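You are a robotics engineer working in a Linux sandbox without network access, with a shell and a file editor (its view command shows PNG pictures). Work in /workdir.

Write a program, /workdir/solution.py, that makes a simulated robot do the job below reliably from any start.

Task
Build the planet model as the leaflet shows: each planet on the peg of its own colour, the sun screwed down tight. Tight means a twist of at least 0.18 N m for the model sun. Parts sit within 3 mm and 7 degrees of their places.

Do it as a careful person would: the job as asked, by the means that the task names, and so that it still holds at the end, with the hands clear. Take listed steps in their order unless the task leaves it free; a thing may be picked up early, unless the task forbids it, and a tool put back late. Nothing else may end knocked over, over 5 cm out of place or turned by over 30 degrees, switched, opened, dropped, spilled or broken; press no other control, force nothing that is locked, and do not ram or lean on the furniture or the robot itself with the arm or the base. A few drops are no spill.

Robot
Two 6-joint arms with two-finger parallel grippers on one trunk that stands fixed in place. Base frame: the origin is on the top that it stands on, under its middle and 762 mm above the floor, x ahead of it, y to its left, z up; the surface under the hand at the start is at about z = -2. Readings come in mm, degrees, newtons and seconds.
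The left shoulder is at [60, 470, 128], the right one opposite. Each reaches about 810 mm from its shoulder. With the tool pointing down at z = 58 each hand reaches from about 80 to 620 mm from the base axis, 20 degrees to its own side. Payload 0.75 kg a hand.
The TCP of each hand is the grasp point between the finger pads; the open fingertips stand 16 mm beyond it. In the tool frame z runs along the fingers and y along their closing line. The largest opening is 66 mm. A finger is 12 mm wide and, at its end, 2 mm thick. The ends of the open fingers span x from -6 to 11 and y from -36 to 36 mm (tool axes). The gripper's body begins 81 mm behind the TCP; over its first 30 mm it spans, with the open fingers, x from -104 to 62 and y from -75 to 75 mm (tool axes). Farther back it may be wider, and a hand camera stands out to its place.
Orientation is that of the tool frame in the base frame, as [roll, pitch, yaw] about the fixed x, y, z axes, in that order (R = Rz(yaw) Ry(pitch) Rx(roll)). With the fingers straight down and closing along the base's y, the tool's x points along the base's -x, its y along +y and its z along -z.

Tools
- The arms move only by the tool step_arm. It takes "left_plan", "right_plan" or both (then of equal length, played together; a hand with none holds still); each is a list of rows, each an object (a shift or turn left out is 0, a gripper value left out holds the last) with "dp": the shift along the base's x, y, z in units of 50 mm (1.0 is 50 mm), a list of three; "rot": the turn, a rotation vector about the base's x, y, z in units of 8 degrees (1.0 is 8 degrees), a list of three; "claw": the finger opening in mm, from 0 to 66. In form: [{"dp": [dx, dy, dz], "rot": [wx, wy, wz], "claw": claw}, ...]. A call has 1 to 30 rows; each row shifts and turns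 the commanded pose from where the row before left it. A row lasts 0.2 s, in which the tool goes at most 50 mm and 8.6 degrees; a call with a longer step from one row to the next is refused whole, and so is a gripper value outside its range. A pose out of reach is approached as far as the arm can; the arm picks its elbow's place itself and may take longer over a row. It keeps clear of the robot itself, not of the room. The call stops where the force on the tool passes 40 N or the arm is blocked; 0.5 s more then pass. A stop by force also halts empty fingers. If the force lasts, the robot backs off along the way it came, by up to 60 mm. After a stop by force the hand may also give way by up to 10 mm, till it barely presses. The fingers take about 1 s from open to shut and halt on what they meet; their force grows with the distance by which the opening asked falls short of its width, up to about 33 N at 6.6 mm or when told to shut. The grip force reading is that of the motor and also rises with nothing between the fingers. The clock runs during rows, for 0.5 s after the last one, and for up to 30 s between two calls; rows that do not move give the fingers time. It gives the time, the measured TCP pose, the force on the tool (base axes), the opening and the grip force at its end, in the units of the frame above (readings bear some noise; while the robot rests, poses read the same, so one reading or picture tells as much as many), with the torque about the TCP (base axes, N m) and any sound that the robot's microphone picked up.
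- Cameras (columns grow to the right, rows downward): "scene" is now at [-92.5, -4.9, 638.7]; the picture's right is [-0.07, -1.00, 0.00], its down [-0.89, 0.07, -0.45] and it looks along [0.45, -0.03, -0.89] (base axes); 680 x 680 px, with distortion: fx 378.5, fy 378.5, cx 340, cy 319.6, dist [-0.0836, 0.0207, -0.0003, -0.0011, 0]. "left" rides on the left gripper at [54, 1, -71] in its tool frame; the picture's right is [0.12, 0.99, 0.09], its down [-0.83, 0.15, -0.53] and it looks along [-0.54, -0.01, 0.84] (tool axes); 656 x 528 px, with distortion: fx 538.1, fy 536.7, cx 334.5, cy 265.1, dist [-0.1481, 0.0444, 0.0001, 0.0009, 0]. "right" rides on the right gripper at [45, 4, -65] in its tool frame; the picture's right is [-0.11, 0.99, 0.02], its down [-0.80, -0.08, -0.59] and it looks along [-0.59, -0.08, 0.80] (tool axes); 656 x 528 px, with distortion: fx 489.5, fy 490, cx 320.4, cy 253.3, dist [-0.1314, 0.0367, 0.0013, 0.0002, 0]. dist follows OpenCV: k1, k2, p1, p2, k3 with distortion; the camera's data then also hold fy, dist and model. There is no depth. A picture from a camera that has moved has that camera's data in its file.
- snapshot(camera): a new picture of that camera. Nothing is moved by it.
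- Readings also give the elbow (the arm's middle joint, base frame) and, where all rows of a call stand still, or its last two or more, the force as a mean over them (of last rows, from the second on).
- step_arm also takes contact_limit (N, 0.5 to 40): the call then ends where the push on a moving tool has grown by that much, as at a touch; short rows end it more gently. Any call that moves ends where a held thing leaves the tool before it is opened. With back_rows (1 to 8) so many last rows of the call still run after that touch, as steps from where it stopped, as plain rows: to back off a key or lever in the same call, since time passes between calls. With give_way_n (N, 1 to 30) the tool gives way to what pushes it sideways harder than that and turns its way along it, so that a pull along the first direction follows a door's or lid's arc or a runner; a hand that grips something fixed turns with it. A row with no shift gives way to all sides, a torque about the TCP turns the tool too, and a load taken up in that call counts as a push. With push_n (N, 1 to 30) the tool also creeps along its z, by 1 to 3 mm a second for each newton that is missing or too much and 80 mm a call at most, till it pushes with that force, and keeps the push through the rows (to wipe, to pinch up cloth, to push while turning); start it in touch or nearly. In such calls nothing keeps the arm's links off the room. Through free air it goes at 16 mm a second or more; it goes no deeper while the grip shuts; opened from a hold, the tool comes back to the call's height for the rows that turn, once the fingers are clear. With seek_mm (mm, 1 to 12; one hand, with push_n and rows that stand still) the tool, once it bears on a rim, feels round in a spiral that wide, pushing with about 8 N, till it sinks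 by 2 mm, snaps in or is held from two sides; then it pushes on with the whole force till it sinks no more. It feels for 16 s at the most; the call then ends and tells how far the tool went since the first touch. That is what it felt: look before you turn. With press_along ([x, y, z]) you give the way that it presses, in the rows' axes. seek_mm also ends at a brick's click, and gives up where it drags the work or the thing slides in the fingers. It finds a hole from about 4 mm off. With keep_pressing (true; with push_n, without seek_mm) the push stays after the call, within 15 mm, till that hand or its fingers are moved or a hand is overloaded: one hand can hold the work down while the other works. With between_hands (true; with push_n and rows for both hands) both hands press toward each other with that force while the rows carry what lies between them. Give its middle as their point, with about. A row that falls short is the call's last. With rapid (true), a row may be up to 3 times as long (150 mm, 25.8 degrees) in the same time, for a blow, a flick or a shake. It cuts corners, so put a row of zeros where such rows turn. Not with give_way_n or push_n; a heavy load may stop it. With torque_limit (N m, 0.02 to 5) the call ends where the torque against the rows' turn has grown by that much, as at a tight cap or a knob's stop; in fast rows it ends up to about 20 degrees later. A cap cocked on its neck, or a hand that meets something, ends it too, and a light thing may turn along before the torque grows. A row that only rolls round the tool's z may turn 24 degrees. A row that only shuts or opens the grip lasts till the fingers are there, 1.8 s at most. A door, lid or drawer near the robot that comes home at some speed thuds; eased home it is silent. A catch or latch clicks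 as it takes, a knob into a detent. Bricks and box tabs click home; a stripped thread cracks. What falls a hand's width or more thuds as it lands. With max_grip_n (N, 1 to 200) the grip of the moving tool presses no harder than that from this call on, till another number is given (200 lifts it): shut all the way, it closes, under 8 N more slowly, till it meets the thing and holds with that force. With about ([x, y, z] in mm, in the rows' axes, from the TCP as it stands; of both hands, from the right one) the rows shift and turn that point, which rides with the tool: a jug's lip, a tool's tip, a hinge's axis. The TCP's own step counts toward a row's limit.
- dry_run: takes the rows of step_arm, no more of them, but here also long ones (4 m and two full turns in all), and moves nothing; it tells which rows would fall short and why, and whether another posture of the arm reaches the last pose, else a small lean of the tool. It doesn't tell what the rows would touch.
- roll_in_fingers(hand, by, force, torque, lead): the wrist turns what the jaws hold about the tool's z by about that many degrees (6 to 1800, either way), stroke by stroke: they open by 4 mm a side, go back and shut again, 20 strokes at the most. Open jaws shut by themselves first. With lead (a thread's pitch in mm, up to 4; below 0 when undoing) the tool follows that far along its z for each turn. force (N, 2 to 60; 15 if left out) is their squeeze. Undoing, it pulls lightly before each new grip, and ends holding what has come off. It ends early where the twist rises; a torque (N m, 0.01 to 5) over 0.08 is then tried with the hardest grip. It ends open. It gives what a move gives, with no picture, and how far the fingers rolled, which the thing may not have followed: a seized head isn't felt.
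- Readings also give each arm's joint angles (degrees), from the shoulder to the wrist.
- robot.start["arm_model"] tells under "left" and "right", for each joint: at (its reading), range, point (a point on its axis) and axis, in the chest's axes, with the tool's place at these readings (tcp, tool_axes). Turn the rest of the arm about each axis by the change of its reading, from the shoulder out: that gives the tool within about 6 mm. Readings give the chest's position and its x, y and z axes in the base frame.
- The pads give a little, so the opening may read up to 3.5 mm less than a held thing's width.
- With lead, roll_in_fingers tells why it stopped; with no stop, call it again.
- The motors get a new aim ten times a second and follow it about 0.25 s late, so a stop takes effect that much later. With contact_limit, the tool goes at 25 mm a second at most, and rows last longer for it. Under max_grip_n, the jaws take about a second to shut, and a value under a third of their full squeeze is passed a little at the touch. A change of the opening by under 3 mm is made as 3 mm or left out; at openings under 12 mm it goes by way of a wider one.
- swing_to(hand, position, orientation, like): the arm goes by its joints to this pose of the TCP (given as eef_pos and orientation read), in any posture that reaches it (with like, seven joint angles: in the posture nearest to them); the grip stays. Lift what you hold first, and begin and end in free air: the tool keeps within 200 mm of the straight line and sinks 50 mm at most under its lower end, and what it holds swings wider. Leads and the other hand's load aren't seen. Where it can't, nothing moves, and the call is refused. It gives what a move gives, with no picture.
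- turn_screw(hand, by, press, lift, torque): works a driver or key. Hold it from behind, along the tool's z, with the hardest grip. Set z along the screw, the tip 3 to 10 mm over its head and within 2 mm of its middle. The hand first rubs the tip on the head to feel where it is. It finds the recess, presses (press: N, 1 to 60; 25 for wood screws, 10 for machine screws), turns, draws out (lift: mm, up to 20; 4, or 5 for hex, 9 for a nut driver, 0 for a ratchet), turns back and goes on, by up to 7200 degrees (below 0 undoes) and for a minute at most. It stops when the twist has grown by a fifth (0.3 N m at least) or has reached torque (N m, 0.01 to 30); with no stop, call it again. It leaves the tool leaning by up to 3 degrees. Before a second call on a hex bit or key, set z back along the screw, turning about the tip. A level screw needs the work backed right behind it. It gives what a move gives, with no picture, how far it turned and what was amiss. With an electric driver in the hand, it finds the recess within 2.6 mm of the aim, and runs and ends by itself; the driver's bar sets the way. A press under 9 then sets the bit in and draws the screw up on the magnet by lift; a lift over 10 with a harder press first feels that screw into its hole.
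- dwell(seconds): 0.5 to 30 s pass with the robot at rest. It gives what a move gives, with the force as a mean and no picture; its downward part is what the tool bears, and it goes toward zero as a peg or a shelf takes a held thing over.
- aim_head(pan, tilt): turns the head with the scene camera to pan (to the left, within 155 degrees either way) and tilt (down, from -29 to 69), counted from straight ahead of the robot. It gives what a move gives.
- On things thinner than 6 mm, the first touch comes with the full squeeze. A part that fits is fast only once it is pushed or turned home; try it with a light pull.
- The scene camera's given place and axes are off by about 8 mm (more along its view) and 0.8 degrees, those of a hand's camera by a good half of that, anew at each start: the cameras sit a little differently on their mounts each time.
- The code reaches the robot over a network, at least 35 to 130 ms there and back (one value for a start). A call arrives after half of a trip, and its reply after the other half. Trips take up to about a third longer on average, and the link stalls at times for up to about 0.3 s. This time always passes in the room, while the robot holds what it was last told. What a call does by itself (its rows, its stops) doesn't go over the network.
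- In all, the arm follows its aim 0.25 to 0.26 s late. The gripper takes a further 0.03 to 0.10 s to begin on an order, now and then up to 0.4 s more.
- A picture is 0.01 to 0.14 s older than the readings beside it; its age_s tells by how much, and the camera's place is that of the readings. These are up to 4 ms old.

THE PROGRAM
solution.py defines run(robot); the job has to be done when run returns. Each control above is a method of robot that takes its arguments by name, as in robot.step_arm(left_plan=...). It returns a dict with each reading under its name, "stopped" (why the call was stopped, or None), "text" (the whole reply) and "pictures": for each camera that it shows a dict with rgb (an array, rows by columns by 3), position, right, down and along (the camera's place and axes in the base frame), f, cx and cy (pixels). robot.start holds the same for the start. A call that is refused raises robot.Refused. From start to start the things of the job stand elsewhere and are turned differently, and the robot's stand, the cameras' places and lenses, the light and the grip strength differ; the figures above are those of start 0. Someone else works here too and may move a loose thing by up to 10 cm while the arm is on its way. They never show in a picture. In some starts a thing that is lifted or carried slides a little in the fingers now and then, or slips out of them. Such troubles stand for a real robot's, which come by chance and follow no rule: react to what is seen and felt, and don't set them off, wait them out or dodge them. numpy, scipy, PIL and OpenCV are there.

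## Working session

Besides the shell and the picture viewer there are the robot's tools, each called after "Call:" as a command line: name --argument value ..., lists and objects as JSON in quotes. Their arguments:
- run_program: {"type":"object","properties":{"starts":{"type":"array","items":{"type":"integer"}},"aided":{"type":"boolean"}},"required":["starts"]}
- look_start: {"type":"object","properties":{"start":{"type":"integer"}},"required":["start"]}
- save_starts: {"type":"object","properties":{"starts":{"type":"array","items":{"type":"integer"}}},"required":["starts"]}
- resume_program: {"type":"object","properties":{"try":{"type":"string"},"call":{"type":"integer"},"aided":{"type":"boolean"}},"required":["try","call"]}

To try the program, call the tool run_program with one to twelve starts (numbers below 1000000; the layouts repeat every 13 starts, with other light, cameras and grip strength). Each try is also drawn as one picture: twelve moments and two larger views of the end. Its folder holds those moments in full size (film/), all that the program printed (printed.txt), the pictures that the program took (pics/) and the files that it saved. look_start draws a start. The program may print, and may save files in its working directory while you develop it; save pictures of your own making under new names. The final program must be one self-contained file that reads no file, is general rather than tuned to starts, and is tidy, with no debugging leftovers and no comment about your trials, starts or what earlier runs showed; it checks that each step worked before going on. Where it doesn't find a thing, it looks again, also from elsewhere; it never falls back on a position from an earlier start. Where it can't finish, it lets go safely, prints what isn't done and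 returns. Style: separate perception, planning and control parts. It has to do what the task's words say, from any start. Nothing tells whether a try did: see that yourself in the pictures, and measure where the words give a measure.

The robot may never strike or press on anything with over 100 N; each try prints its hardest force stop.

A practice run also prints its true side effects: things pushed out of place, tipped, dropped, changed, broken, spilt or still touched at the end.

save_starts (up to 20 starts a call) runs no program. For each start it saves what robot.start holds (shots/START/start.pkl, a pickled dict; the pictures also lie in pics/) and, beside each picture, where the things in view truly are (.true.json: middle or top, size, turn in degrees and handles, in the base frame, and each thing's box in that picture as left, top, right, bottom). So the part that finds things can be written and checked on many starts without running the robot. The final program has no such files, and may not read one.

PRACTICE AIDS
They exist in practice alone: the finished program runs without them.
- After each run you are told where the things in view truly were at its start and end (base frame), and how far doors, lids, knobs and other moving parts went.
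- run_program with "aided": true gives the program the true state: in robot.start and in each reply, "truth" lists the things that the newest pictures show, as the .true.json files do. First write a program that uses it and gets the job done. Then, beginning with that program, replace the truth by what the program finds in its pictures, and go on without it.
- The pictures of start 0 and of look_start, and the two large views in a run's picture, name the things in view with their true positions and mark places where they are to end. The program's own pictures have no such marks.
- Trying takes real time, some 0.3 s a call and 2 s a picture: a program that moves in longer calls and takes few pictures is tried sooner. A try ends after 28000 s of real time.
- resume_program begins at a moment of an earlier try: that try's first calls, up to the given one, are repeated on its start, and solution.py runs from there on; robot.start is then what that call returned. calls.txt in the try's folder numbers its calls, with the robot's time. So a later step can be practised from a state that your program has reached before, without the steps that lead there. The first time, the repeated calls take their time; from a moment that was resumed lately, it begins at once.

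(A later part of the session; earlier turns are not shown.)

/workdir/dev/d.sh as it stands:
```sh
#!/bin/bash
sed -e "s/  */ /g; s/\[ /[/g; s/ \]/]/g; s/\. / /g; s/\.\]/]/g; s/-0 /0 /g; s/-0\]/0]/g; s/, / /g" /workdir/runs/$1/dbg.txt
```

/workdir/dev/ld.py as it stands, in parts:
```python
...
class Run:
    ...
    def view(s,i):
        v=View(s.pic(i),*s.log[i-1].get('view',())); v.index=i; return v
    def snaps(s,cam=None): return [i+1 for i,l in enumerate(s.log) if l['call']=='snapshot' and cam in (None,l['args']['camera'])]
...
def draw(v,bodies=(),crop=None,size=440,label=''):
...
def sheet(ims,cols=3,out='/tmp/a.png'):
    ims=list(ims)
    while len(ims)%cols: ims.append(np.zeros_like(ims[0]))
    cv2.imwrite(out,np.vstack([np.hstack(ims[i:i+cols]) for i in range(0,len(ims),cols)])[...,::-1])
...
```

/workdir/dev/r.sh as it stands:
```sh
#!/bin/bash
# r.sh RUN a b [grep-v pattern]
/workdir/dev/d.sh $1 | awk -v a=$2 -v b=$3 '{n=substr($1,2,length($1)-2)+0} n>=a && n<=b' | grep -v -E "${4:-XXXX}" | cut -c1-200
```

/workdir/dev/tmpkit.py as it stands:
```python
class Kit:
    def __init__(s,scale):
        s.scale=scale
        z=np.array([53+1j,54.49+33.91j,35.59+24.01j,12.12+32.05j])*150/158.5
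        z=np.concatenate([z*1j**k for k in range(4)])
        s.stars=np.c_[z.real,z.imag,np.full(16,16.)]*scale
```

Call:
resume_program --try "022_start75" --call 62 --aided true

```text
start 75: the program ran to its end; ended at 540 s after 211 calls; force stops 0; side effects: none; picture: runs/025_start75/film.png
truly, at the start (base frame, mm): star base middle [331.0, -76.0, 31.0], turned -117.0 degrees; white orbit arm middle [234.0, 205.0, 17.0], turned 93.0 degrees; orange orbit arm middle [288.0, 227.0, 17.0], turned -81.0 degrees; pink orbit arm middle [353.0, 217.0, 17.0], turned -80.0 degrees; purple orbit arm middle [402.0, 239.0, 17.0], turned 93.0 degrees; planet mercury middle [244.0, -458.0, 11.0], turned -78.0 degrees; planet venus middle [322.0, -415.0, 12.0], turned -150.0 degrees; planet earth middle [318.0, -297.0, 13.0], turned -68.0 degrees; planet mars middle [383.0, -331.0, 12.0], turned 38.0 degrees; planet jupiter middle [329.0, -374.0, 20.0], turned 78.0 degrees; planet saturn middle [257.0, -366.0, 17.0], turned 36.0 degrees; planet uranus middle [223.0, -326.0, 15.0], turned 34.0 degrees; planet neptune middle [387.0, -268.0, 15.0], turned 97.0 degrees; planet ring middle [409.0, 127.0, 11.0], turned -78.0 degrees; model sun middle [387.0, -399.0, 30.0], turned -52.0 degrees; parts tray middle [319.0, 210.0, 2.0], turned -87.0 degrees
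truly, at the end (base frame, mm): star base middle [209.0, -20.0, 31.0], turned -132.0 degrees; white orbit arm middle [205.0, -23.0, 23.0], turned -134.0 degrees; orange orbit arm middle [203.0, -15.0, 35.0], turned 135.0 degrees; pink orbit arm middle [209.0, -26.0, 46.0], turned -88.0 degrees; purple orbit arm middle [213.0, -20.0, 57.0], turned 1.0 degrees; planet mercury middle [244.0, -458.0, 11.0], turned -78.0 degrees; planet venus middle [322.0, -415.0, 12.0], turned -150.0 degrees; planet earth middle [318.0, -297.0, 13.0], turned -68.0 degrees; planet mars middle [383.0, -331.0, 12.0], turned 38.0 degrees; planet jupiter middle [329.0, -374.0, 20.0], turned 78.0 degrees; planet saturn middle [257.0, -366.0, 17.0], turned 36.0 degrees; planet uranus middle [223.0, -326.0, 15.0], turned 34.0 degrees; planet neptune middle [387.0, -268.0, 15.0], turned 97.0 degrees; planet ring middle [412.0, 138.0, 11.0], turned -78.0 degrees; model sun middle [387.0, -399.0, 30.0], turned -52.0 degrees; blunt pencil middle [296.0, 425.0, -4.0], turned 93.0 degrees
truly, parts that move: motif press ram slides from 0 (shut) to 36 (open) mm: -0 at the start, -0 to -0 on the way, -0 at the end; motif dial turns from 0 (shut) to 70 (open) degrees: 0 at the start, 0 to 0 on the way, 0 at the end
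Trying again: the left hand has met something.
Trying again: the left hand has met something.
Trying again: the left hand fell short of its goal.
Trying again: the pink cannot be made out between the fingers.
Trying again: the left hand has met something.
Trying again: the left hand fell short of its goal.
Not done: sun, mercury, venus, earth, mars, jupiter, saturn, uranus, neptune, ring.
```

```bash
cd /workdir; dev/r.sh 025_start75 0 2000 "bring|lower [-0-9]|tray|model|hover|\] *$" | head -220
```

```text
[0] resumed 62 109.4 109.5 0.3
[1] LAY white 90
[1] plan left 4.6 0 h-88p0 h-165p-21
[3] fit loose white [-1.4 -0.4 -0.3 -0.1 1.1 0] 0.75 334
[5] fit loose white [0.7 -0.4 -0.3 0.1 0.2 0] 0.76 245
[8] TROUBLE the left hand has met something
[14] fit spot white [254.8 192.1 4.7 -2 -1.8 91.3] 0.62 341
[14] found white [254.8 192.1 4.7] yaw 91.8 tilt [-2.4 0.1] <white [234 205 17] y93 t0>
[14] LIES <white [234 205 17] y93 t0>
[14] ===== white t 132.9 real 68 cpu 33
[14] plan left 3.5 0.0 h-178p-2 h-46p0
[16] fit loose white [-0.5 -0.3 -0.6 -0.2 1.8 0] 0.82 164
[18] fit loose white [-0.3 0.1 0 0.1 0.2 0.1] 0.87 188
[22] gripped 21.6 22.61
[24] fit held white [-0.1 -0.1 -0.1 0 1.1 0.3] 0.61 108 2
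[24] deliver 0.2 0.0 h-46p-1
[26] fit held white [0 0.1 -0.4 1 1.3 -0.1] 0.66 108 2
[28] fit held white [0 0 0 0.3 0.2 0.1] 0.63 108 2
[46] lowered [0.06 0.13 -0.52] of 59.35 True
[47] fit held white [0 0 0.1 0.3 0.2 0.2] 0.59 108 2
[47] checked [0.06 0.13 -0.52] 0.46
[52] fit on seat white [0.1 -0.1 0.3 -0.7 -0.9 -0.1] 0.73 279
[52] RESULT white [0 0.1 0.3] yaw -0.1 tilt [0.2 -1.1] <white [205 -23 23] y-134 t0> <base [209 -20 31] y-132 t0>
[52] LAY orange 90
[52] plan left 10.1 0 h98p15 h153p-25
[55] fit loose orange [-0.9 -0.2 0.5 0.1 2.8 0.1] 0.73 306
[57] fit loose orange [-0.4 -0.2 0.2 -0.2 0.4 -0.2] 0.78 292
[59] TROUBLE the left hand has met something
[62] TROUBLE the left hand fell short of its goal
[68] fit spot orange [308.7 225.3 4.8 2.6 -2 -81.9] 0.62 342
[68] fit spot purple [423.9 222.3 4.8 -0.6 -1.4 91.8] 0.61 200
[68] found orange [308.7 225.3 4.8] yaw -82.4 tilt [-2.9 -0.6] <orange [288 227 17] y-81 t0>
[68] LIES <orange [288 227 17] y-81 t0>
[68] ===== orange t 253.9 real 255 cpu 68
[68] plan left 3.0 0.0 h8p3 h-136p-0
[70] fit loose orange [0.2 -0.4 -1.4 -1 1.8 -0.3] 0.78 154
[72] fit loose orange [-0.2 0.1 0.2 0.4 0.5 0.3] 0.81 201
[76] gripped 21.6 22.61
[78] fit held orange [0.3 0.1 -0.3 0.2 1.6 0.3] 0.7 153 2
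[78] deliver 0.2 0.0 h-136p1
[80] fit held orange [0 0 0.1 0.3 -0.1 0.2] 0.6 152 2
[82] fit held orange [-0.2 -0.1 -0.1 -2.2 1.9 -0.3] 0.64 154 3
[99] lowered [0.02 0.67 -0.79] of 48.04 True
[100] fit held orange [-0.1 0.2 0.5 -1.2 1.3 0] 0.54 154 10
[100] checked [0.02 0.67 -0.79] 2.57
[105] fit on seat orange [-0.1 0 0.3 -0.7 0.6 -0.3] 0.74 281
[105] RESULT orange [0.1 0 0.3] yaw -0.3 tilt [0.1 -1] <orange [203 -15 35] y135 t0> <base [209 -20 31] y-132 t0>
[105] LAY pink 90
[105] plan left 7.1 0 h-81p1 h-13p20
[107] fit loose pink [-0.6 -0.9 0.6 0.1 1.7 0.1] 0.71 323
[109] fit loose pink [0.3 0.1 -0.2 0.2 0 -0.1] 0.75 239
[113] gripped 4.6 11.15
[115] fit held pink [-1.8 -6.3 1.9 -13.6 -0.6 -16.5] 0.09 111 10
[115] TROUBLE the pink cannot be made out between the fingers
[120] deliver 5.0 0 h-13p21
[130] fit spot pink [364.9 5.6 -10.1 -3 -0.5 -1.3] 0.6 328
[130] found pink [364.9 5.6 -10.1] yaw -1.3 tilt [-0.5 3] <pink [355 17 3] y0 t0>
[130] LIES <pink [355 17 3] y0 t0>
[130] ===== pink t 389.4 real 461 cpu 100
[130] plan left 2.7 0.0 h-46p3 h-136p-0
[132] fit loose pink [0.3 0.3 0.3 2.2 -0.1 0] 0.74 274
[134] fit loose pink [-0.3 0 0.1 0.2 0 -0.1] 0.78 248
[138] gripped 21.9 22.61
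[140] fit held pink [0 -0.1 -0.4 1 0.9 -0.4] 0.77 156 2
[140] deliver 0.2 0.0 h-135p0
[142] fit held pink [-0.1 0 0 0.7 -0.1 -0.4] 0.72 158 2
[144] fit held pink [0.1 0 -0.1 0.1 0 0.1] 0.71 157 2
[159] lowered [0.61 -0.19 -0.65] of 36.74 True
[160] fit held pink [0.3 0.2 0.4 0.7 -1.1 0.2] 0.75 157 2
[160] checked [0.41 0.11 -0.25] 1.22
[165] fit on seat pink [-0.2 -0.2 0.3 0.1 0.3 0.9] 0.68 192
[165] RESULT pink [0.2 -0.2 0.3] yaw 0.9 tilt [0.1 0.3] <pink [209 -26 46] y-88 t0> <base [209 -20 31] y-132 t0>
[165] LAY purple 90
[165] plan left 4.7 0 h-88p-1 h-156p-38
[167] fit loose purple [0.5 0.9 -1 -0.4 1.2 -0.6] 0.75 300
[169] fit loose purple [0 0.1 0.3 -0.5 0.1 0.2] 0.7 336
[172] TROUBLE the left hand has met something
[175] TROUBLE the left hand fell short of its goal
[181] fit spot purple [425.8 233 4.3 0.2 -2 92.8] 0.63 323
[181] found purple [425.8 233 4.3] yaw 93.3 tilt [-1.1 -1.4] <purple [403 250 17] y94 t0>
[181] LIES <purple [403 250 17] y94 t0>
[181] ===== purple t 489.6 real 605 cpu 109
[181] plan left 5.6 0.0 h48p22 h-46p20
[183] fit loose purple [0.2 0.5 -0.9 -0.5 0.9 -0.2] 0.74 301
[185] fit loose purple [-0.2 -0.5 0.5 -0.3 0.1 -0.1] 0.81 283
[189] gripped 22.1 22.61
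[191] fit held purple [-0.2 0 0.4 0.1 0.1 0.8] 0.65 237 2
[191] deliver 0.2 0.0 h-46p20
[193] fit held purple [-0.2 -0.1 0 0.8 0.4 -1.3] 0.65 237 2
[195] fit held purple [0 0 0 0.1 0.1 -0.1] 0.67 237 2
[204] lowered [-0.22 0.05 -0.66] of 25.44 True
[205] fit held purple [0 0 0.2 -0.3 0 0.1] 0.65 236 2
[205] checked [-0.22 0.05 -0.66] 0.49
[210] fit on seat purple [-0.1 -0.3 0.1 -1.3 -0.1 0.5] 0.69 251
[210] RESULT purple [-0.1 -0.3 0.1] yaw 0.5 tilt [-0.1 1.3] <purple [213 -20 57] y1 t0> <base [209 -20 31] y-132 t0>
[211] END 540.0 real 688 cpu 114
```

```bash
cd /workdir; dev/r.sh 025_start75 5 12; dev/r.sh 025_start75 57 66;  dev/r.sh 025_start75 109 130; cat > /tmp/v.py <<'E'
exec(open('/workdir/dev/ld.py').read())
r=Run('025_start75')
for i in (6,7,8,9,10,58,59,60,61,62,63,64,171,172,173,174,175,176):
    l=r.log[i-1]; rp=l['reply']
    if 'left_force' in rp: print(i,l['call'],len(l['args'].get('left_plan',[])),rp['t'],rp['left_eef_pos'],rp['left_joint angles'],rp['left_force'])
print([i for i in r.snaps() if 105<i<132])
sheet([draw(r.view(i),size=450) for i in (5,57,109,115,130,169)],3)
E
python /tmp/v.py
```

```text
[5] fit loose white [0.7 -0.4 -0.3 0.1 0.2 0] 0.76 245
[5] tray 17 0.98 [0 0 0]
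[7] bring [1.02 0.06 -0.29]
[8] bring [0.93 1.65 -2.21]
[8] TROUBLE the left hand has met something
[12] fit model [0.2 -0.1 0.3 0 -0.1 0] 0.75 447
[12] model [222.9 -27.1 -7.3] yaw -135.8 tilt [-0.1 0] 15
[12] found model [222.9 -27.1 -7.3] yaw -135.8 tilt [-0.1 0] <base [208 -20 31] y-132 t0>
[57] fit loose orange [-0.4 -0.2 0.2 -0.2 0.4 -0.2] 0.78 292
[59] bring [-2.47 4.25 -7.85]
[59] TROUBLE the left hand has met something
[62] TROUBLE the left hand fell short of its goal
[66] fit model [-0.1 0.5 0.3 0.1 -0.1 0] 0.71 685
[66] model [222.8 -26.8 -7.4] yaw -135.9 tilt [-0.1 -0.1] 12
[66] found model [222.8 -26.8 -7.4] yaw -135.9 tilt [-0.1 -0.1] <base [209 -20 31] y-132 t0>
[109] fit loose pink [0.3 0.1 -0.2 0.2 0 -0.1] 0.75 239
[111] bring [-0.47 2.53 -1.16]
[112] bring [-1.06 3.12 -2.94]
[113] gripped 4.6 11.15
[115] fit held pink [-1.8 -6.3 1.9 -13.6 -0.6 -16.5] 0.09 111 10
[115] TROUBLE the pink cannot be made out between the fingers
[120] fit model [0.2 0 -0.2 0.1 -0.1 -0.1] 0.68 917
[120] model [222.8 -27 -7.8] yaw -136.0 tilt [-0.1 -0.1] 9
[120] found model [222.8 -27 -7.8] yaw -136.0 tilt [-0.1 -0.1] <base [209 -20 31] y-132 t0>
[120] deliver 5.0 0 h-13p21
[124] lower 4.8 press 2.6 3.19
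[125] lower 1.5 press 3.4 4.66
[130] fit spot pink [364.9 5.6 -10.1 -3 -0.5 -1.3] 0.6 328
[130] 
[130] found pink [364.9 5.6 -10.1] yaw -1.3 tilt [-0.5 3] <pink [355 17 3] y0 t0>
[130] LIES <pink [355 17 3] y0 t0>
[130] ===== pink t 389.4 real 461 cpu 100
[130] plan left 2.7 0.0 h-46p3 h-136p-0
6 step_arm 5 118.7 [211.9, 222.2, 19.9] [86.4, 6.5, 0.0, 141.2, -61.1, 51.1, 45.8] [0.7, -0.7, 0.7]
7 step_arm 5 120.2 [214.0, 221.6, 17.1] [86.1, 7.2, 0.0, 141.2, -62.1, 50.8, 46.3] [-0.8, 0.3, 3.8]
8 step_arm 4 121.6 [216.1, 220.3, 16.9] [85.8, 7.5, 0.0, 141.2, -63.1, 50.5, 46.4] [-3.6, 1.6, 10.2]
9 step_arm 3 123.9 [218.1, 220.0, 19.3] [85.8, 7.4, 0.0, 141.2, -63.7, 51.1, 46.4] [0.1, 1.9, 7.2]
10 step_arm 12 126.8 [220.8, 217.8, 168.5] [84.8, -14.6, 0.0, 128.2, -46.7, 70.7, 13.6] [-0.1, -0.5, -1.6]
58 step_arm 5 233.7 [273.5, 200.3, 26.7] [75.3, 18.1, 0.0, 121.1, -50.1, 64.4, -150.2] [-0.7, -1.1, 12.9]
59 step_arm 6 235.5 [276.8, 198.5, 25.5] [75.2, 18.4, 0.0, 121.2, -51.5, 63.6, -148.7] [-4.2, 1.4, 25.4]
60 step_arm 3 237.3 [278.1, 198.5, 27.0] [75.1, 18.4, 0.0, 121.1, -51.9, 64.0, -148.6] [-1.7, 2.5, 31.1]
61 step_arm 11 240.1 [273.7, 203.1, 159.1] [75.0, 2.4, 0.0, 112.2, -44.2, 81.3, -169.1] [0.5, -0.6, -1.4]
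62 step_arm 29 246.6 [179.6, 38.9, 188.8] [74.6, 24.9, 0.0, 63.0, -0.3, 101.5, 1.5] [-0.7, 4.8, -1.2]
63 step_arm 3 247.8 [179.6, 38.9, 188.8] [74.6, 24.9, 0.0, 63.0, -0.3, 101.5, 1.5] [-0.8, 4.8, -1.9]
64 step_arm 2 248.8 [179.8, 37.4, 191.2] [74.6, 24.9, 0.0, 62.5, -0.3, 101.6, 1.5] [-0.1, 2.0, -2.0]
171 step_arm 7 471.9 [381.0, 251.6, 19.0] [51.5, 12.2, 0.0, 136.7, -95.7, 35.4, 46.9] [-2.6, -3.1, 8.5]
172 step_arm 6 473.7 [382.9, 250.1, 16.7] [50.9, 12.6, 0.0, 137.1, -99.8, 34.7, 50.1] [-3.6, -6.5, 12.2]
173 step_arm 3 475.1 [384.8, 250.1, 18.8] [50.8, 12.4, 0.0, 137.0, -100.1, 34.9, 50.1] [-1.6, -6.9, 16.4]
174 step_arm 12 478.1 [390.5, 264.4, 166.4] [48.8, -10.1, 0.0, 127.0, -57.2, 42.3, -2.8] [0.0, -0.7, -1.5]
175 step_arm 14 481.6 [185.9, 49.0, 195.6] [72.5, 26.3, 0.0, 60.0, 2.0, 107.2, 1.5] [-1.3, 1.2, -0.6]
176 step_arm 3 482.8 [185.9, 48.9, 195.6] [72.5, 26.3, 0.0, 60.0, 2.0, 107.2, 1.5] [1.0, 1.1, -0.1]
[107, 109, 115, 120, 130]
```

View /tmp/a.png

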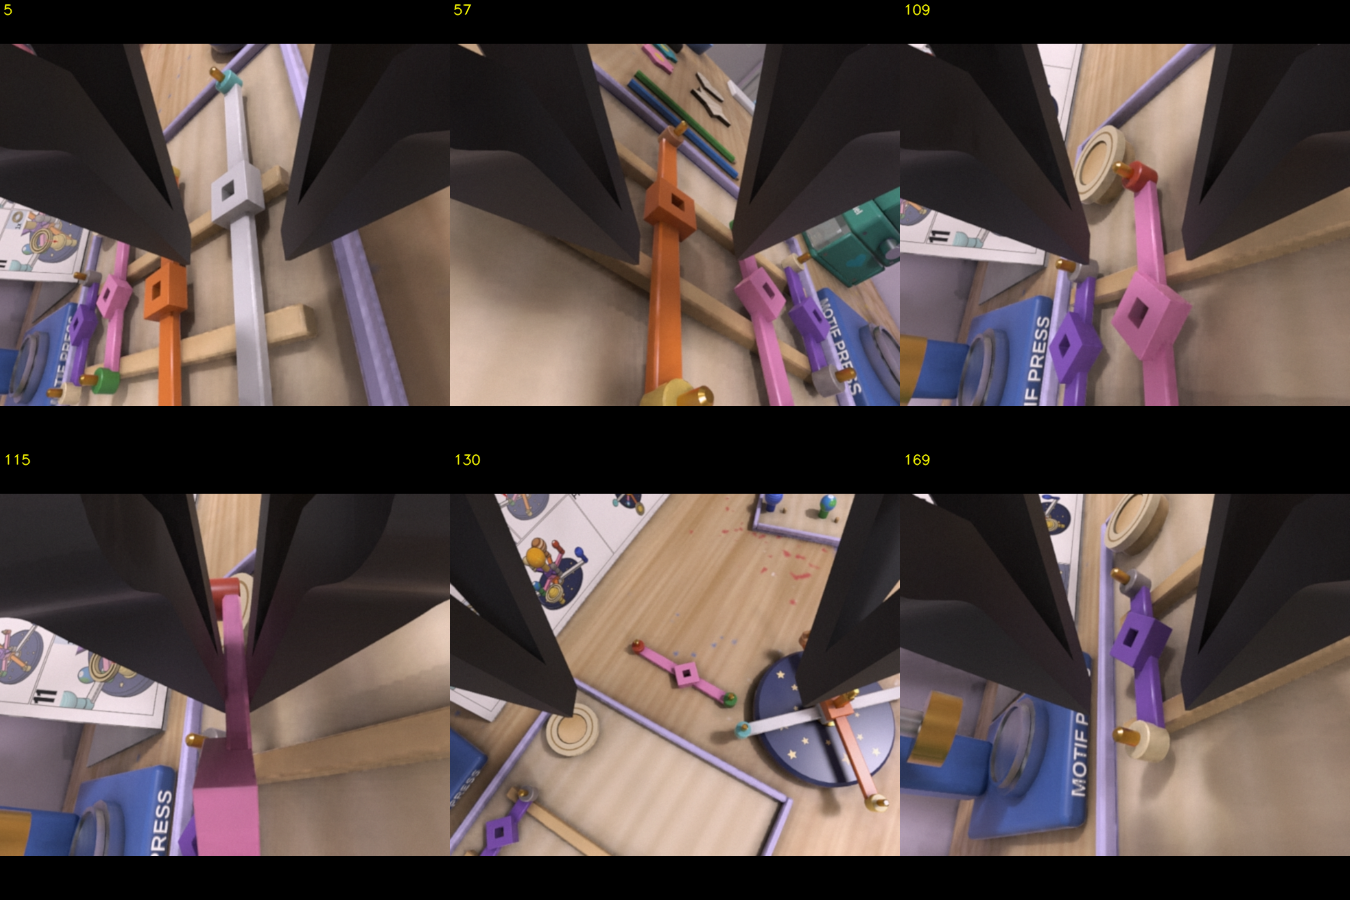

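```bash
cd /workdir && wc -l dev/src/* && cat dev/mk.sh && cat dev/src/f_job.py
```

```text
   181 dev/src/a_head.py
   286 dev/src/b_kit.py
   367 dev/src/c_view.py
   266 dev/src/c_wfind.py
   214 dev/src/c_xbench.py
   321 dev/src/d_plan.py
   198 dev/src/e_hand.py
   623 dev/src/f_job.py
  2456 total
#!/bin/bash
cd /workdir; cat dev/src/*.py dev/harness.py "$@" > solution.py; python -m py_compile solution.py; python -m pyflakes solution.py 2>/dev/null


class Crew:
    """The two hands; only one of them at a time leaves its own side of the bench."""

    def __init__(self, robot, bench):
        self.robot, self.bench = robot, bench
        self.hands = self.left, self.right = Hand(robot, 'left'), Hand(robot, 'right')
        self.out = list(self.hands)

    @property
    def holder(self):
        return next((hand for hand in self.hands if hand.part), None)

    @property
    def free(self):
        """The empty hands, first the one that is out."""
        return sorted((hand for hand in self.hands if not hand.part), key=lambda hand: hand not in self.out)

    def park(self, but=None):
        for hand in [hand for hand in self.out if hand is not but]:
            tool = pose([280, 0.96 * hand.chain.shoulder[1], 230], tool_rot(0))
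            hand.follow(route(hand, hand.joints_for(tool), self.bench))
            self.out.remove(hand)

    def go(self, hand, tool, claw=None):
        self.park(but=hand)
        self.out = [hand]
        hand.follow(route(hand, hand.joints_for(tool), self.bench), claw)

    def view_of(self, hand, target, heading=0, pitch=-12, roll=0, distance=320):
        """A hand's picture of the target, or None if it can't get there."""
        tool = aimed_at(hand, target, heading, pitch, roll, distance, self.bench)
        if tool is None:
            return None
        q = lifted_clear(hand, hand.joints_for(tool), self.bench.solids(), self.bench.table + 100, 25)
        self.go(hand, hand.calibration.tool(q), None if hand.part else 66)
        return hand.look()

    def overviews(self):
        """Pictures from the head, turned further and further round, with both hands out of the way."""
        self.park()
        yield View(self.robot.snapshot(camera='scene')['pictures']['scene'])
        for pan, tilt in ((0, 55), (-25, 60), (25, 60)):
            self.robot.aim_head(pan=pan, tilt=tilt)
            yield View(self.robot.snapshot(camera='scene')['pictures']['scene'])


class Scout:
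    """Moves the cameras to find things."""

    # Heading, pitch, roll and distance of the views that calibrate a hand.
    STAR_VIEWS = ((0, 5, 0, 300), (-65, 0, 0, 240), (-30, -15, 0, 230), (0, 0, 20, 250),
                  (65, 0, 0, 240), (30, -15, 0, 230), (0, 0, -20, 250), (0, 20, 0, 300))

    def __init__(self, crew):
        self.crew, self.bench = crew, crew.bench

    def get_bearings(self):
        """Finds the base and the trays roughly."""
        guesses = {'left': Tray(pose([320, 200, 0]), 248, 34), 'right': Tray(pose([320, -360, 0]), 234, 95)}
        for view in self.crew.overviews():
            trays = {side: spot_tray([view], guess, 140, 36, 21) for side, guess in guesses.items()}
            base = spot_base(view, self.bench.table)
            if base is not None and all(trays.values()):
                self.bench.base, self.bench.trays = pose(base, rot_z(-np.pi / 2)), trays
                return
        raise Trouble('the base and the two trays are not all in sight')

    def _glance_at_base(self):
        for view in self.crew.overviews():
            base = spot_base(view, self.bench.table)
            if base is not None:
                self.bench.base = pose(base, self.bench.base[:3, :3])
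                return
        raise Trouble('the base is not in sight')

    def calibrate(self, hand, scale_spread):
        """Calibrates a hand on the base's stars and gives the views that it took."""
        bench, sightings, views, blind = self.bench, [], [], 0
        for manner in self.STAR_VIEWS * 4:
            view = self.crew.view_of(hand, bench.base[:3, 3] + 10 * UP, *manner)
            found = view and locate_by_stars(view, bench.kit, bench.base, (50, 1))
            blind = 0 if found else blind + 1
            if not found:
                if blind % 3 == 0:
                    self._glance_at_base()
                continue
            if np.linalg.norm((found[0] - bench.base)[:2, 3]) > 30:
                sightings, views = [], []
            bench.base = levelled(found[0])
            sightings.append((hand.q, inverse(view.camera) @ found[0]))
            views.append(view)
            if len(sightings) < len(self.STAR_VIEWS):
                continue
            calibration, base, factor, misses = fit_calibration(hand.calibration, sightings, scale_spread)
            dbg('calib', hand.side, misses, show(base), factor * bench.kit.scale, np.degrees(calibration.values[:10]))
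            if misses.max() < 1.1:
                hand.calibration, bench.base, bench.kit = calibration, base, Kit(factor * bench.kit.scale)
                for view, (q, _) in zip(views, sightings):
                    view.camera = calibration.camera(q)
                return views
            worst = 0 if misses.argmax() < 3 else misses.argmax()
            del sightings[worst], views[worst]
        raise Trouble(f'the {hand.side} hand could not be calibrated')

    def measure_tray(self, side, views):
        guess = self.bench.trays[side]
        guess.place[2, 3] = self.bench.table
        self.bench.trays[side] = spot_tray(views, guess, 45, 4, 21) or guess
        dbg('tray', side, show(self.bench.trays[side].place), self.bench.trays[side].length, 'was', show(guess.place))

    def find_model(self):
        """Finds the model anew, first where it was and then round about."""
        bench = self.bench
        for hand in self.crew.free:
            for aside, heading in zip([0, 0, 0, *90 * round_about(4)], itertools.cycle((0, 50, -50))):
                view = self.crew.view_of(hand, bench.base[:3, 3] + [aside.real, aside.imag, 0], heading, -12, 0, 300)
                if view and bench.find_model(view):
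                    dbg('found model', show(bench.base), truth('base'))
                    return
            if not bench.mounted:
                self._glance_at_base()
        raise Trouble('the model cannot be made out')

    def _spot(self, view, kind, decoys=()):
        parts = [part for part in self.bench.kit.parts.values()
                 if part.kind == kind and part.name not in self.bench.mounted]
        found = SPOTTERS[kind](view, parts, self.bench.table, self.bench.solids() + list(decoys))
        dbg(*[note('spot ' + n, view, self.bench.kit.parts[n].shape, f, pose()) or '' for n, f in found.items()])
        return {name: fit for name, fit in found.items() if fit.pose[0, 3] < FAR_EDGE}

    def survey(self, hand, kinds):
        """Finds the tray on a hand's side and the parts of these kinds in it."""
        bench, views, seen = self.bench, [], []
        place = bench.trays[hand.side].place
        away = place[:3, 3] - hand.chain.shoulder
        heading = np.degrees(yaw_of(place) - np.arctan2(away[1], away[0]))
        wanted = {part.name for part in bench.kit.parts.values() if part.kind in kinds}
        for offset in ((20, 30, 15), (20, -30, 15), (-40, 0, 15), (70, 0, 15)):
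            view = self.crew.view_of(hand, carry(place, offset), heading)
            if view is None:
                continue
            views.append(view)
            for kind in {bench.kit.parts[name].kind for name in wanted}:
                seen += self._spot(view, kind).items()
            wanted -= {name for name, fit in seen if fit.support > 0.5}
            if len(views) > 1 and not wanted:
                break
        self.measure_tray(hand.side, views)
        for name, fit in sorted(seen, key=lambda item: -item[1].support):
            if bench.trays[hand.side].holds(fit.pose[:3, 3]):
                bench.loose.setdefault(name, fit.pose)

    def search(self, part, near):
        """Looks for a part: on its seat if it was last seen there, then further and further from that place."""
        bench = self.bench
        if np.linalg.norm((near - bench.seat_of(part)[:3, 3])[:2]) < 30 and self.look_at_seat(part):
            return
        near = np.array([min(near[0], FAR_EDGE - 50), near[1], bench.table + 15])
        spots = sorted(grid((30, FAR_EDGE - 50, 4), (-500, 340, 8), (near[2], near[2], 1)),
                       key=lambda spot: np.linalg.norm(spot - near))
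        decoys = []
        for spot, heading in zip([near] * 3 + spots, itertools.cycle((0, 55, -55))):
            hand = self.crew.left if spot[1] > (80 if part.kind == 'globe' else -100) else self.crew.right
            view = self.crew.view_of(hand, spot, heading)
            found = self._spot(view, part.kind, decoys) if view else {}
            fit = found.pop(part.name, None)
            bench.loose.update({name: other.pose for name, other in found.items() if other.support > 0.55})
            if fit and part.kind == 'globe':
                decoys += placed(part.shape[:1], fit.pose)
                fit = self._examine(hand, part, fit.pose[:3, 3])
            if fit:
                bench.loose[part.name] = fit.pose
                dbg('found', part.name, show(fit.pose), truth(part.name))
                return
        raise Trouble(f'the {part.name} is nowhere to be seen')

    def look_at_seat(self, part):
        """Whether a part is seen on its seat or on the way down to it."""
        for heading in (-40, 40):
            view = self.crew.view_of(self.crew.free[0], self.bench.seat_of(part)[:3, 3], heading, 5, 0, 230)
            if view and self.bench.track_model(view, [], 8) and self.bench.find_on_seat(view, part):
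                return True
        return False

    def _examine(self, hand, part, centre):
        """The fit of a globe from near views, or None if there is no such globe."""
        sightings = []
        for heading, pitch in ((-60, -5), (60, -5), (0, -25), (0, 15)):
            view = self.crew.view_of(hand, centre, heading, pitch, 0, 200)
            fit = view and self._spot(view, 'globe').get(part.name)
            if fit and np.linalg.norm(fit.pose[:3, 3] - centre) < 40:
                sightings.append((view, fit.pose[:3, 3]))
            if len(sightings) == 2:
                break
        if not sightings:
            return None
        fit = lie_of(part, sightings, self.bench.solids())
        note('lie ' + part.name, sightings[-1][0], part.shape, fit, pose(), tilt_of(fit.pose))
        return fit if fit.holds(0.58) else None

    def strays(self):
        """The mounted planets and ring that are not seen on their seats."""
        bench = self.bench
        self.find_model()
        fits = {name: [] for name in bench.mounted if bench.kit.parts[name].carrier != 'base'}
        for heading in (-55, 55):
            view = self.crew.view_of(self.crew.free[0], bench.base[:3, 3] + 60 * UP, heading, -5, 0, 290)
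            if view and bench.track_model(view, [], 10):
                for name in fits:
                    fits[name].append(bench.fit_on_seat(view, bench.kit.parts[name]))
        return [name for name, seen in fits.items()
                if any(fit.count > 60 for fit in seen) and not any(fit.holds(0.4) for fit in seen)]


class Fitter:
    """Takes parts and puts them in their places."""

    STROKE = 160.0          # how far the last joint turns to either side, in degrees
    TIGHT = 0.3             # N m; 0.18 at least is asked for

    def __init__(self, crew, scout):
        self.crew, self.scout, self.bench = crew, scout, crew.bench

    def _close_on(self, hand, part, grip):
        """Comes down to a grip from above and shuts the fingers on the part."""
        pads = np.array([3.0, 0, 10])
        hand.slide(drawn_up(grip, 20), drawn_up(grip, 8), step=12)
        for height in (3, 0):
            hand.bring(pads, carry(drawn_up(grip, height), pads))
        self._shut(hand, part)

    @staticmethod
    def _shut(hand, part):
        hand.set_fingers(0)
        dbg('gripped', hand.opening, part.width)
        if not part.least_width - 2.5 < hand.opening < part.width + 0.8:
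            hand.set_fingers(opening_for(part))
            raise Trouble(f'the fingers did not get hold of the {part.name}')

    def _let_go(self, hand, rise):
        """Eases off, opens the fingers and rises clear of the part."""
        part = hand.part
        self.bench.loose[part.name] = hand.tool @ hand.held
        if hand.pressing > 1:
            hand.nudge((hand.pressing - 1) * UP)
        hand.part = None
        hand.set_fingers(part.width + 9)
        hand.slide(drawn_up(hand.tool, rise), step=10)

    def move_base(self):
        """Sets the base down where both hands can work on it."""
        bench, hand, part = self.bench, self.crew.right, self.bench.kit.parts['base']
        site = building_site(self.crew.hands, bench)
        transfer = plan_transfer(hand, part, [Goal(site, True)], bench)
        dbg('site', show(site), transfer.cost)
        if transfer.hand is None:
            raise Trouble('the base is out of reach')
        held = inverse(transfer.grip) @ bench.base
        self.crew.go(hand, stand_off(hand, raised(transfer.grip, 35), 30, bench), 30)
        if not bench.track_model(hand.look(), [], 7):
            raise Trouble('the base is not where it was')
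        hand.slide(raised(bench.base @ inverse(held), 45))
        self._close_on(hand, part, bench.base @ inverse(held))
        hand.slide(raised(hand.tool, 20), step=5, free=False)
        hand.slide(raised(transfer.release, 20), step=12, free=False)
        hand.slide(transfer.release, step=5, free=False)
        bench.base = site
        hand.set_fingers(30)
        hand.slide(raised(transfer.release, 60))
        self.scout.find_model()
        miss = twist_between(site, bench.base)
        if np.linalg.norm(miss[:2]) > 12 or abs(miss[5]) > 0.2 or tilt_of(bench.base) > 2.5:
            raise Trouble('the base did not come to rest where it should')

    def _goals(self, hand, part):
        seats = [] if part.kind == 'bar' else [Goal(self.bench.seat_of(part), True)]
        return seats + resting_places(hand, part, self.bench)

    def take(self, part):
        """Picks up a loose part and gives the hand that holds it."""
        bench = self.bench
        if part.kind == 'arm' and tilt_of(bench.loose[part.name]) > 50:
            part = part.by_bar()
        transfer = min((plan_transfer(hand, part, self._goals(hand, part), bench)
                        for hand in self.crew.hands), key=lambda transfer: transfer.cost)
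        if transfer.cost > 90:
            raise Trouble(f'there is no way to get at the {part.name}')
        hand, held = transfer.hand, inverse(transfer.grip) @ bench.loose[part.name]
        dbg('plan', hand.side, round(transfer.cost, 1), transfer.goal.penalty, manner(transfer.grip), manner(transfer.release))
        bench.mishaps.append(transfer.grip)
        self.crew.go(hand, stand_off(hand, transfer.grip, 85, bench), opening_for(part))
        self._track(hand, part, 18)
        hand.slide(stand_off(hand, bench.loose[part.name] @ inverse(held), 30 + part.foot / 2, bench))
        rim_before = self._track(hand, part, 5)
        self._close_on(hand, part, bench.loose[part.name] @ inverse(held))
        grip = hand.tool
        self._lift(hand, part, held)
        view = hand.look()
        if rim_before > 0.7 and bench.track_tray(view, hand.side, hand.load, 5) < 0.4:
            hand.slide(raised(grip, 2), step=5, free=False)
            self._let_go(hand, 30)
            raise Trouble(f'the tray came along with the {part.name}')
        bench.mishaps.pop()
        self._check_grip(hand, view)
        return hand

    def _track(self, hand, part, reach):
        """Corrects the poses of a loose part and of the tray, and gives how well the tray's rim shows."""
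        view = hand.look()
        if not self.bench.track_loose(view, part, reach):
            raise Trouble(f'the {part.name} is not as it was')
        return self.bench.track_tray(view, hand.side, [], reach)

    def _lift(self, hand, part, planned):
        """Lifts the part that the fingers have centred and shut on, and off its peg if it sits on that."""
        off_seat = self.bench.off_seat(part)[:3, 3]
        threaded = np.linalg.norm(off_seat[:2]) < 6
        hand.part, hand.held = part, inverse(hand.tool) @ self.bench.loose.pop(part.name)
        hand.held[1, 3] = planned[1, 3]
        hand.slide(raised(hand.tool, max(30, threaded * (part.travel - off_seat[2] + 8))), step=8, free=not threaded)

    @staticmethod
    def _check_grip(hand, view):
        fit = fit_in_fingers(view, hand.part, hand.held)
        if hand.opening < 0.6 * hand.part.least_width or not fit.holds(0.45):
            raise Trouble(f'the {hand.part.name} cannot be made out between the fingers')
        hand.held = inverse(hand.tool) @ fit.pose

    def deliver(self, hand):
        """Puts what a hand holds on its seat, or sets it down for a better grip."""
        bench, part = self.bench, hand.part
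        options = [(*release_for(hand, part, hand.held, goal, bench), goal) for goal in self._goals(hand, part)]
        cost, release, goal = min(options, key=lambda option: option[0])
        dbg('deliver', round(cost, 1), goal.penalty, manner(release))
        if not np.isfinite(cost):
            raise Trouble(f'the {part.name} cannot be brought to its place as it is held')
        if not goal.final:
            self._set_down(hand, release)
            return
        bench.mishaps.append(release)
        self._thread(hand, release)
        self._let_go(hand, part.travel + 10)
        hand.slide(stand_off(hand, hand.tool, 25, bench))
        view = hand.look()
        bench.track_model(view, [], 6)
        if not (bench.find_on_seat(view, part) or self.scout.look_at_seat(part)):
            raise Trouble(f'the {part.name} is not seen on its seat')
        dbg('RESULT', part.name, show(bench.off_seat(part)), truth(part.name), truth('base'))

    def lay_aside(self):
        """Sets whatever is held down on the free table."""
        hand = self.crew.holder
        if hand:
            options = [release_for(hand, hand.part, hand.held, goal, self.bench)
                       for goal in resting_places(hand, hand.part, self.bench)]
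            self._set_down(hand, min(options, key=lambda option: option[0])[1])

    def _set_down(self, hand, release):
        part = hand.part
        self.crew.go(hand, raised(release, 30))
        hand.slide(raised(release, 10), step=8)
        hand.lower(8) or hand.lower(10)
        self._let_go(hand, 45)
        if part.kind == 'bar':
            self.scout.search(self.bench.kit.parts[part.name], self.bench.loose.pop(part.name)[:3, 3])

    def _sight(self, hand, reach):
        """Measures the held part and its seat in one picture; gives the seat, or None if the model doesn't show."""
        view = hand.look()
        self._check_grip(hand, view)
        if self.bench.track_model(view, hand.load, reach):
            return self.bench.track_seat(view, hand.part, hand.load)
        return None

    def _thread(self, hand, release):
        """Slides the held part onto its carrier as far as it goes."""
        part, aim = hand.part, Aim()
        self.crew.go(hand, vantage(hand, release, self.bench))
        self.bench.level_base()
        seat = self._sight(hand, 8)
        if seat is None:
            raise Trouble('the model is not where it was')
        for _ in range(10):
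            spin = 0 if part.kind == 'arm' else yaw_of(inverse(seat) @ release @ hand.held)
            above = seat @ pose(part.travel * UP, rot_z(spin)) @ inverse(hand.held)
            if np.linalg.norm(twist_between(release, above)[3:5]) > np.radians(12):
                raise Trouble(f'the {part.name} has swung between the fingers')
            hand.slide(raised(above, 14), raised(above, 6), step=8)
            seat = next(T for T in (self._sight(hand, 3), seat) if T is not None)
            hover = carry(seat, (part.travel - part.foot) * UP + aim.best())
            hand.bring(hand.mouth, hover + 2.5 * UP)
            for _ in range(4):
                if hand.bring(hand.mouth, hover) < 0.45:
                    break
            dbg('hover', self._off_seat(hand, seat), 'aim', aim.best())
            tried = self._off_seat(hand, seat)
            if self._sink(hand, seat):
                return
            aim.missed(tried)
            hand.nudge((hand.pressing + part.travel - self._off_seat(hand, seat)[2] + 4) * UP, point=hand.mouth)
        raise Trouble(f'the {part.name} does not go on')

    @staticmethod
    def _off_seat(hand, seat):
        """How far the underside of the held part is from its place."""
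        return carry(inverse(seat) @ hand.tool, hand.mouth) + hand.part.foot * UP

    def _sink(self, hand, seat):
        """Lowers the held part, with a wiggle if it sticks on the way; False if it has not found its peg."""
        part = hand.part

        def height():
            return self._off_seat(hand, seat)[2]

        borne = hand.lower(2.5, hand.mouth) or hand.lower(height() - part.thread, hand.mouth)
        dbg('lowered', self._off_seat(hand, seat), 'of', part.travel, borne)
        if not borne or height() > part.travel - 5.5:
            return False
        for _ in range(2):
            if height() > part.thread + 1.8:
                ring = 2.2 * np.r_[0, round_about(6), 1, 0]
                hand.nudge(*np.diff(np.c_[ring.real, ring.imag, 0 * ring.real], axis=0), point=hand.mouth)
                hand.lower(height() - part.thread, hand.mouth)
                dbg('wiggled', self._off_seat(hand, seat), hand.pressing)
        view = hand.look()
        fit = fit_in_fingers(view, part, hand.held)
        in_sight, _, _ = visible_outline(view, part.shape, hand.tool @ hand.held, self.bench.solids())
        if fit.holds(0.65, 70) and len(in_sight) >= 70:
            hand.held = inverse(hand.tool) @ fit.pose
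        dbg('checked', self._off_seat(hand, seat), tilt_of(hand.tool @ hand.held))
        return height() < part.travel - 5 and np.linalg.norm(self._off_seat(hand, seat)[:2]) < 5

    def _sight_ball(self, hand, part):
        view, at = hand.look(), self.bench.loose[part.name]
        start = best_twist(view, part.shape[:1], at, level_shifts(view, at, 14))
        fit = fit_shape(view, part.shape[:1], start, trust(4, 1), first_reach=12.0)
        note('ball', view, part.shape[:1], fit, at, fit.pose[:3, 3] - self.bench.seat_of(part)[:3, 3], truth('sun'), truth('base'))
        if not fit.holds():
            raise Trouble(f'the {part.name} has left its stud')
        self.bench.loose[part.name] = fit.pose
        return fit.pose[:3, 3]

    def screw(self, part):
        """Screws the sun, which stands on its stud, down tight; a push from above keeps the base from turning."""
        hand, middle = self.crew.free[0], np.array([0.0, 0.0, -2.0])

        def grip(centre):
            away = centre - hand.chain.shoulder
            rot = tool_rot(np.degrees(np.arctan2(away[1], away[0])) + self.STROKE)
            return pose(centre - rot @ middle, rot)

        self.crew.go(hand, raised(grip(self.bench.loose[part.name][:3, 3]), 45), 66)
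        centre = self._sight_ball(hand, part)
        self._close_on(hand, part, grip(centre))
        for _ in range(12):
            dbg('before', hand.roll_angle, hand.twist, force(hand), show(hand.tool))
            snug = not hand.roll(self.STROKE - hand.roll_angle, 11.1, torque_limit=0.12, push_n=6)
            dbg('after', hand.roll_angle, hand.twist, force(hand), show(hand.tool))
            tight = snug and self._tighten(hand)
            hand.set_fingers(66)
            dbg('opened', hand.roll_angle, hand.twist, force(hand), show(hand.tool))
            if tight:
                break
            hand.roll(-self.STROKE - hand.roll_angle)
            centre = np.r_[centre[:2], self._sight_ball(hand, part)[2]]
            hand.slide(raised(grip(centre), 8), grip(centre), step=8)
            hand.bring(middle, centre)
            self._shut(hand, part)
        else:
            raise Trouble('the sun does not come tight')
        self._sight_ball(hand, part)
        hand.slide(raised(hand.tool, 55))

    def _tighten(self, hand):
        """Bears down on the sun and turns it in small steps; False if the wrist's end comes before it is tight."""
        twists = [0.0, 0.0]
        while hand.roll_angle < self.STROKE + 10:
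            hand.roll(3, push_n=8)
            twists.append(hand.twist)
            dbg('tighten', hand.roll_angle, hand.twist, force(hand), show(hand.tool))
            if np.mean(twists[-3:]) > self.TIGHT:
                print(f'The sun is tight at {hand.twist:.2f} N m.')
                return True
        return False


class Job:
    """Goes through the leaflet's steps and deals with what goes wrong."""

    TRIES = 9

    def __init__(self, robot):
        self.bench = Bench()
        self.crew = Crew(robot, self.bench)
        self.scout = Scout(self.crew)
        self.fitter = Fitter(self.crew, self.scout)
        self.last_seen = {}

    def prepare(self):
        """Calibrates both hands into one frame, brings the base near and finds the parts."""
        bench, crew, scout = self.bench, self.crew, self.scout
        scout.get_bearings()
        views = scout.calibrate(crew.right, 0.03)
        bench.table = bench.base[2, 3]
        scout.measure_tray('left', views)
        self._persist(self.fitter.move_base)
        scout.survey(crew.right, ['globe'])
        scout.find_model()
        by_right = levelled(bench.base)
        scout.calibrate(crew.left, 0.004)
        if np.linalg.norm((by_right - bench.base)[:3, 3]) > 20:
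            by_left = bench.base
            crew.view_of(crew.right, by_left[:3, 3])
            scout.find_model()
            by_right, bench.base = levelled(bench.base), by_left
        by_right[2, 3] = bench.table
        crew.left.calibration.frame, bench.base = by_right @ inverse(bench.base), by_right
        scout.survey(crew.left, ['arm', 'ring'])

    def _lose(self, name):
        """Forgets where a part is, so that it will be searched for."""
        self.last_seen[name] = self.bench.pose_of(name)[:3, 3]
        self.bench.loose.pop(name, None)
        self.bench.mounted.pop(name, None)

    def _withdraw(self, hand):
        """Sees whether a hand still holds its part and draws it back from the work."""
        if hand.part:
            hand.set_fingers(0)
            if hand.opening < 3.5:
                self.last_seen[hand.part.name], hand.part = hand.tool[:3, 3], None
        if not hand.part:
            hand.set_fingers(hand.opening + 8)
        top = retreat(hand, self.bench)
        if top is not None:
            hand.slide(top, free=False)

    def _recover(self, trouble, tries=3):
        """Draws the working hand back and finds the model again."""
        print(f'Trying again: {trouble}.')
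        dbg('TROUBLE', trouble)
        try:
            for hand in self.crew.out:
                self._withdraw(hand)
            self.scout.find_model()
        except Trouble as further:
            if tries == 1:
                raise
            self._recover(further, tries - 1)

    def _persist(self, step):
        """Does a step, and anew if it goes wrong."""
        for _ in range(3):
            try:
                return step()
            except Trouble as trouble:
                self._recover(trouble)
        return step()

    def mount(self, name):
        """Mounts one part; gives up after some tries and then leaves the hands empty."""
        bench, crew, part = self.bench, self.crew, self.bench.kit.parts[name]
        tray = bench.trays['right' if part.kind == 'globe' else 'left']
        for tries in range(self.TRIES):
            try:
                if tries % 3 == 0:
                    self.fitter.lay_aside()
                if not crew.holder and name not in bench.loose:
                    self.scout.search(part, self.last_seen.get(name, tray.place[:3, 3]))
                if not bench.is_on_seat(part):
                    self.fitter.deliver(crew.holder or self.fitter.take(part))
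                if bench.is_on_seat(part):
                    self._secure(part)
                    return
            except Trouble as trouble:
                if name in bench.loose:
                    self._lose(name)
                self._recover(trouble)
        self._persist(self.fitter.lay_aside)

    def _secure(self, part):
        if part.thread:
            self.fitter.screw(part)
        self.bench.book(part)
        if part.thread:
            self.scout.find_model()

    def build(self):
        for _ in range(3):
            for name in self.to_do():
                if self.bench.kit.parts[name].carrier in ('base', *self.bench.mounted):
                    self.mount(name)
                if self.bench.kit.parts[name].carrier == 'base' and name not in self.bench.mounted:
                    return
            strays = self.scout.strays()
            for name in reversed(list(self.bench.mounted)):
                if {name, self.bench.kit.parts[name].carrier} & set(strays):
                    self._lose(name)
            if not self.to_do():
                return

    def to_do(self):
        return [name for name in LEAFLET_ORDER if name not in self.bench.mounted]

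    def finish(self):
        self._persist(self.fitter.lay_aside)
        self._persist(self.crew.park)


def run(robot):
    job = Job(robot)
    try:
        job.prepare()
        job.build()
    except Trouble as trouble:
        print(f'Giving up: {trouble}.')
    try:
        job.finish()
    except Trouble as trouble:
        print(f'The hands are not clear: {trouble}.')
    print(f'Not done: {", ".join(job.to_do())}.' if job.to_do() else 'The planet model is built.')
```

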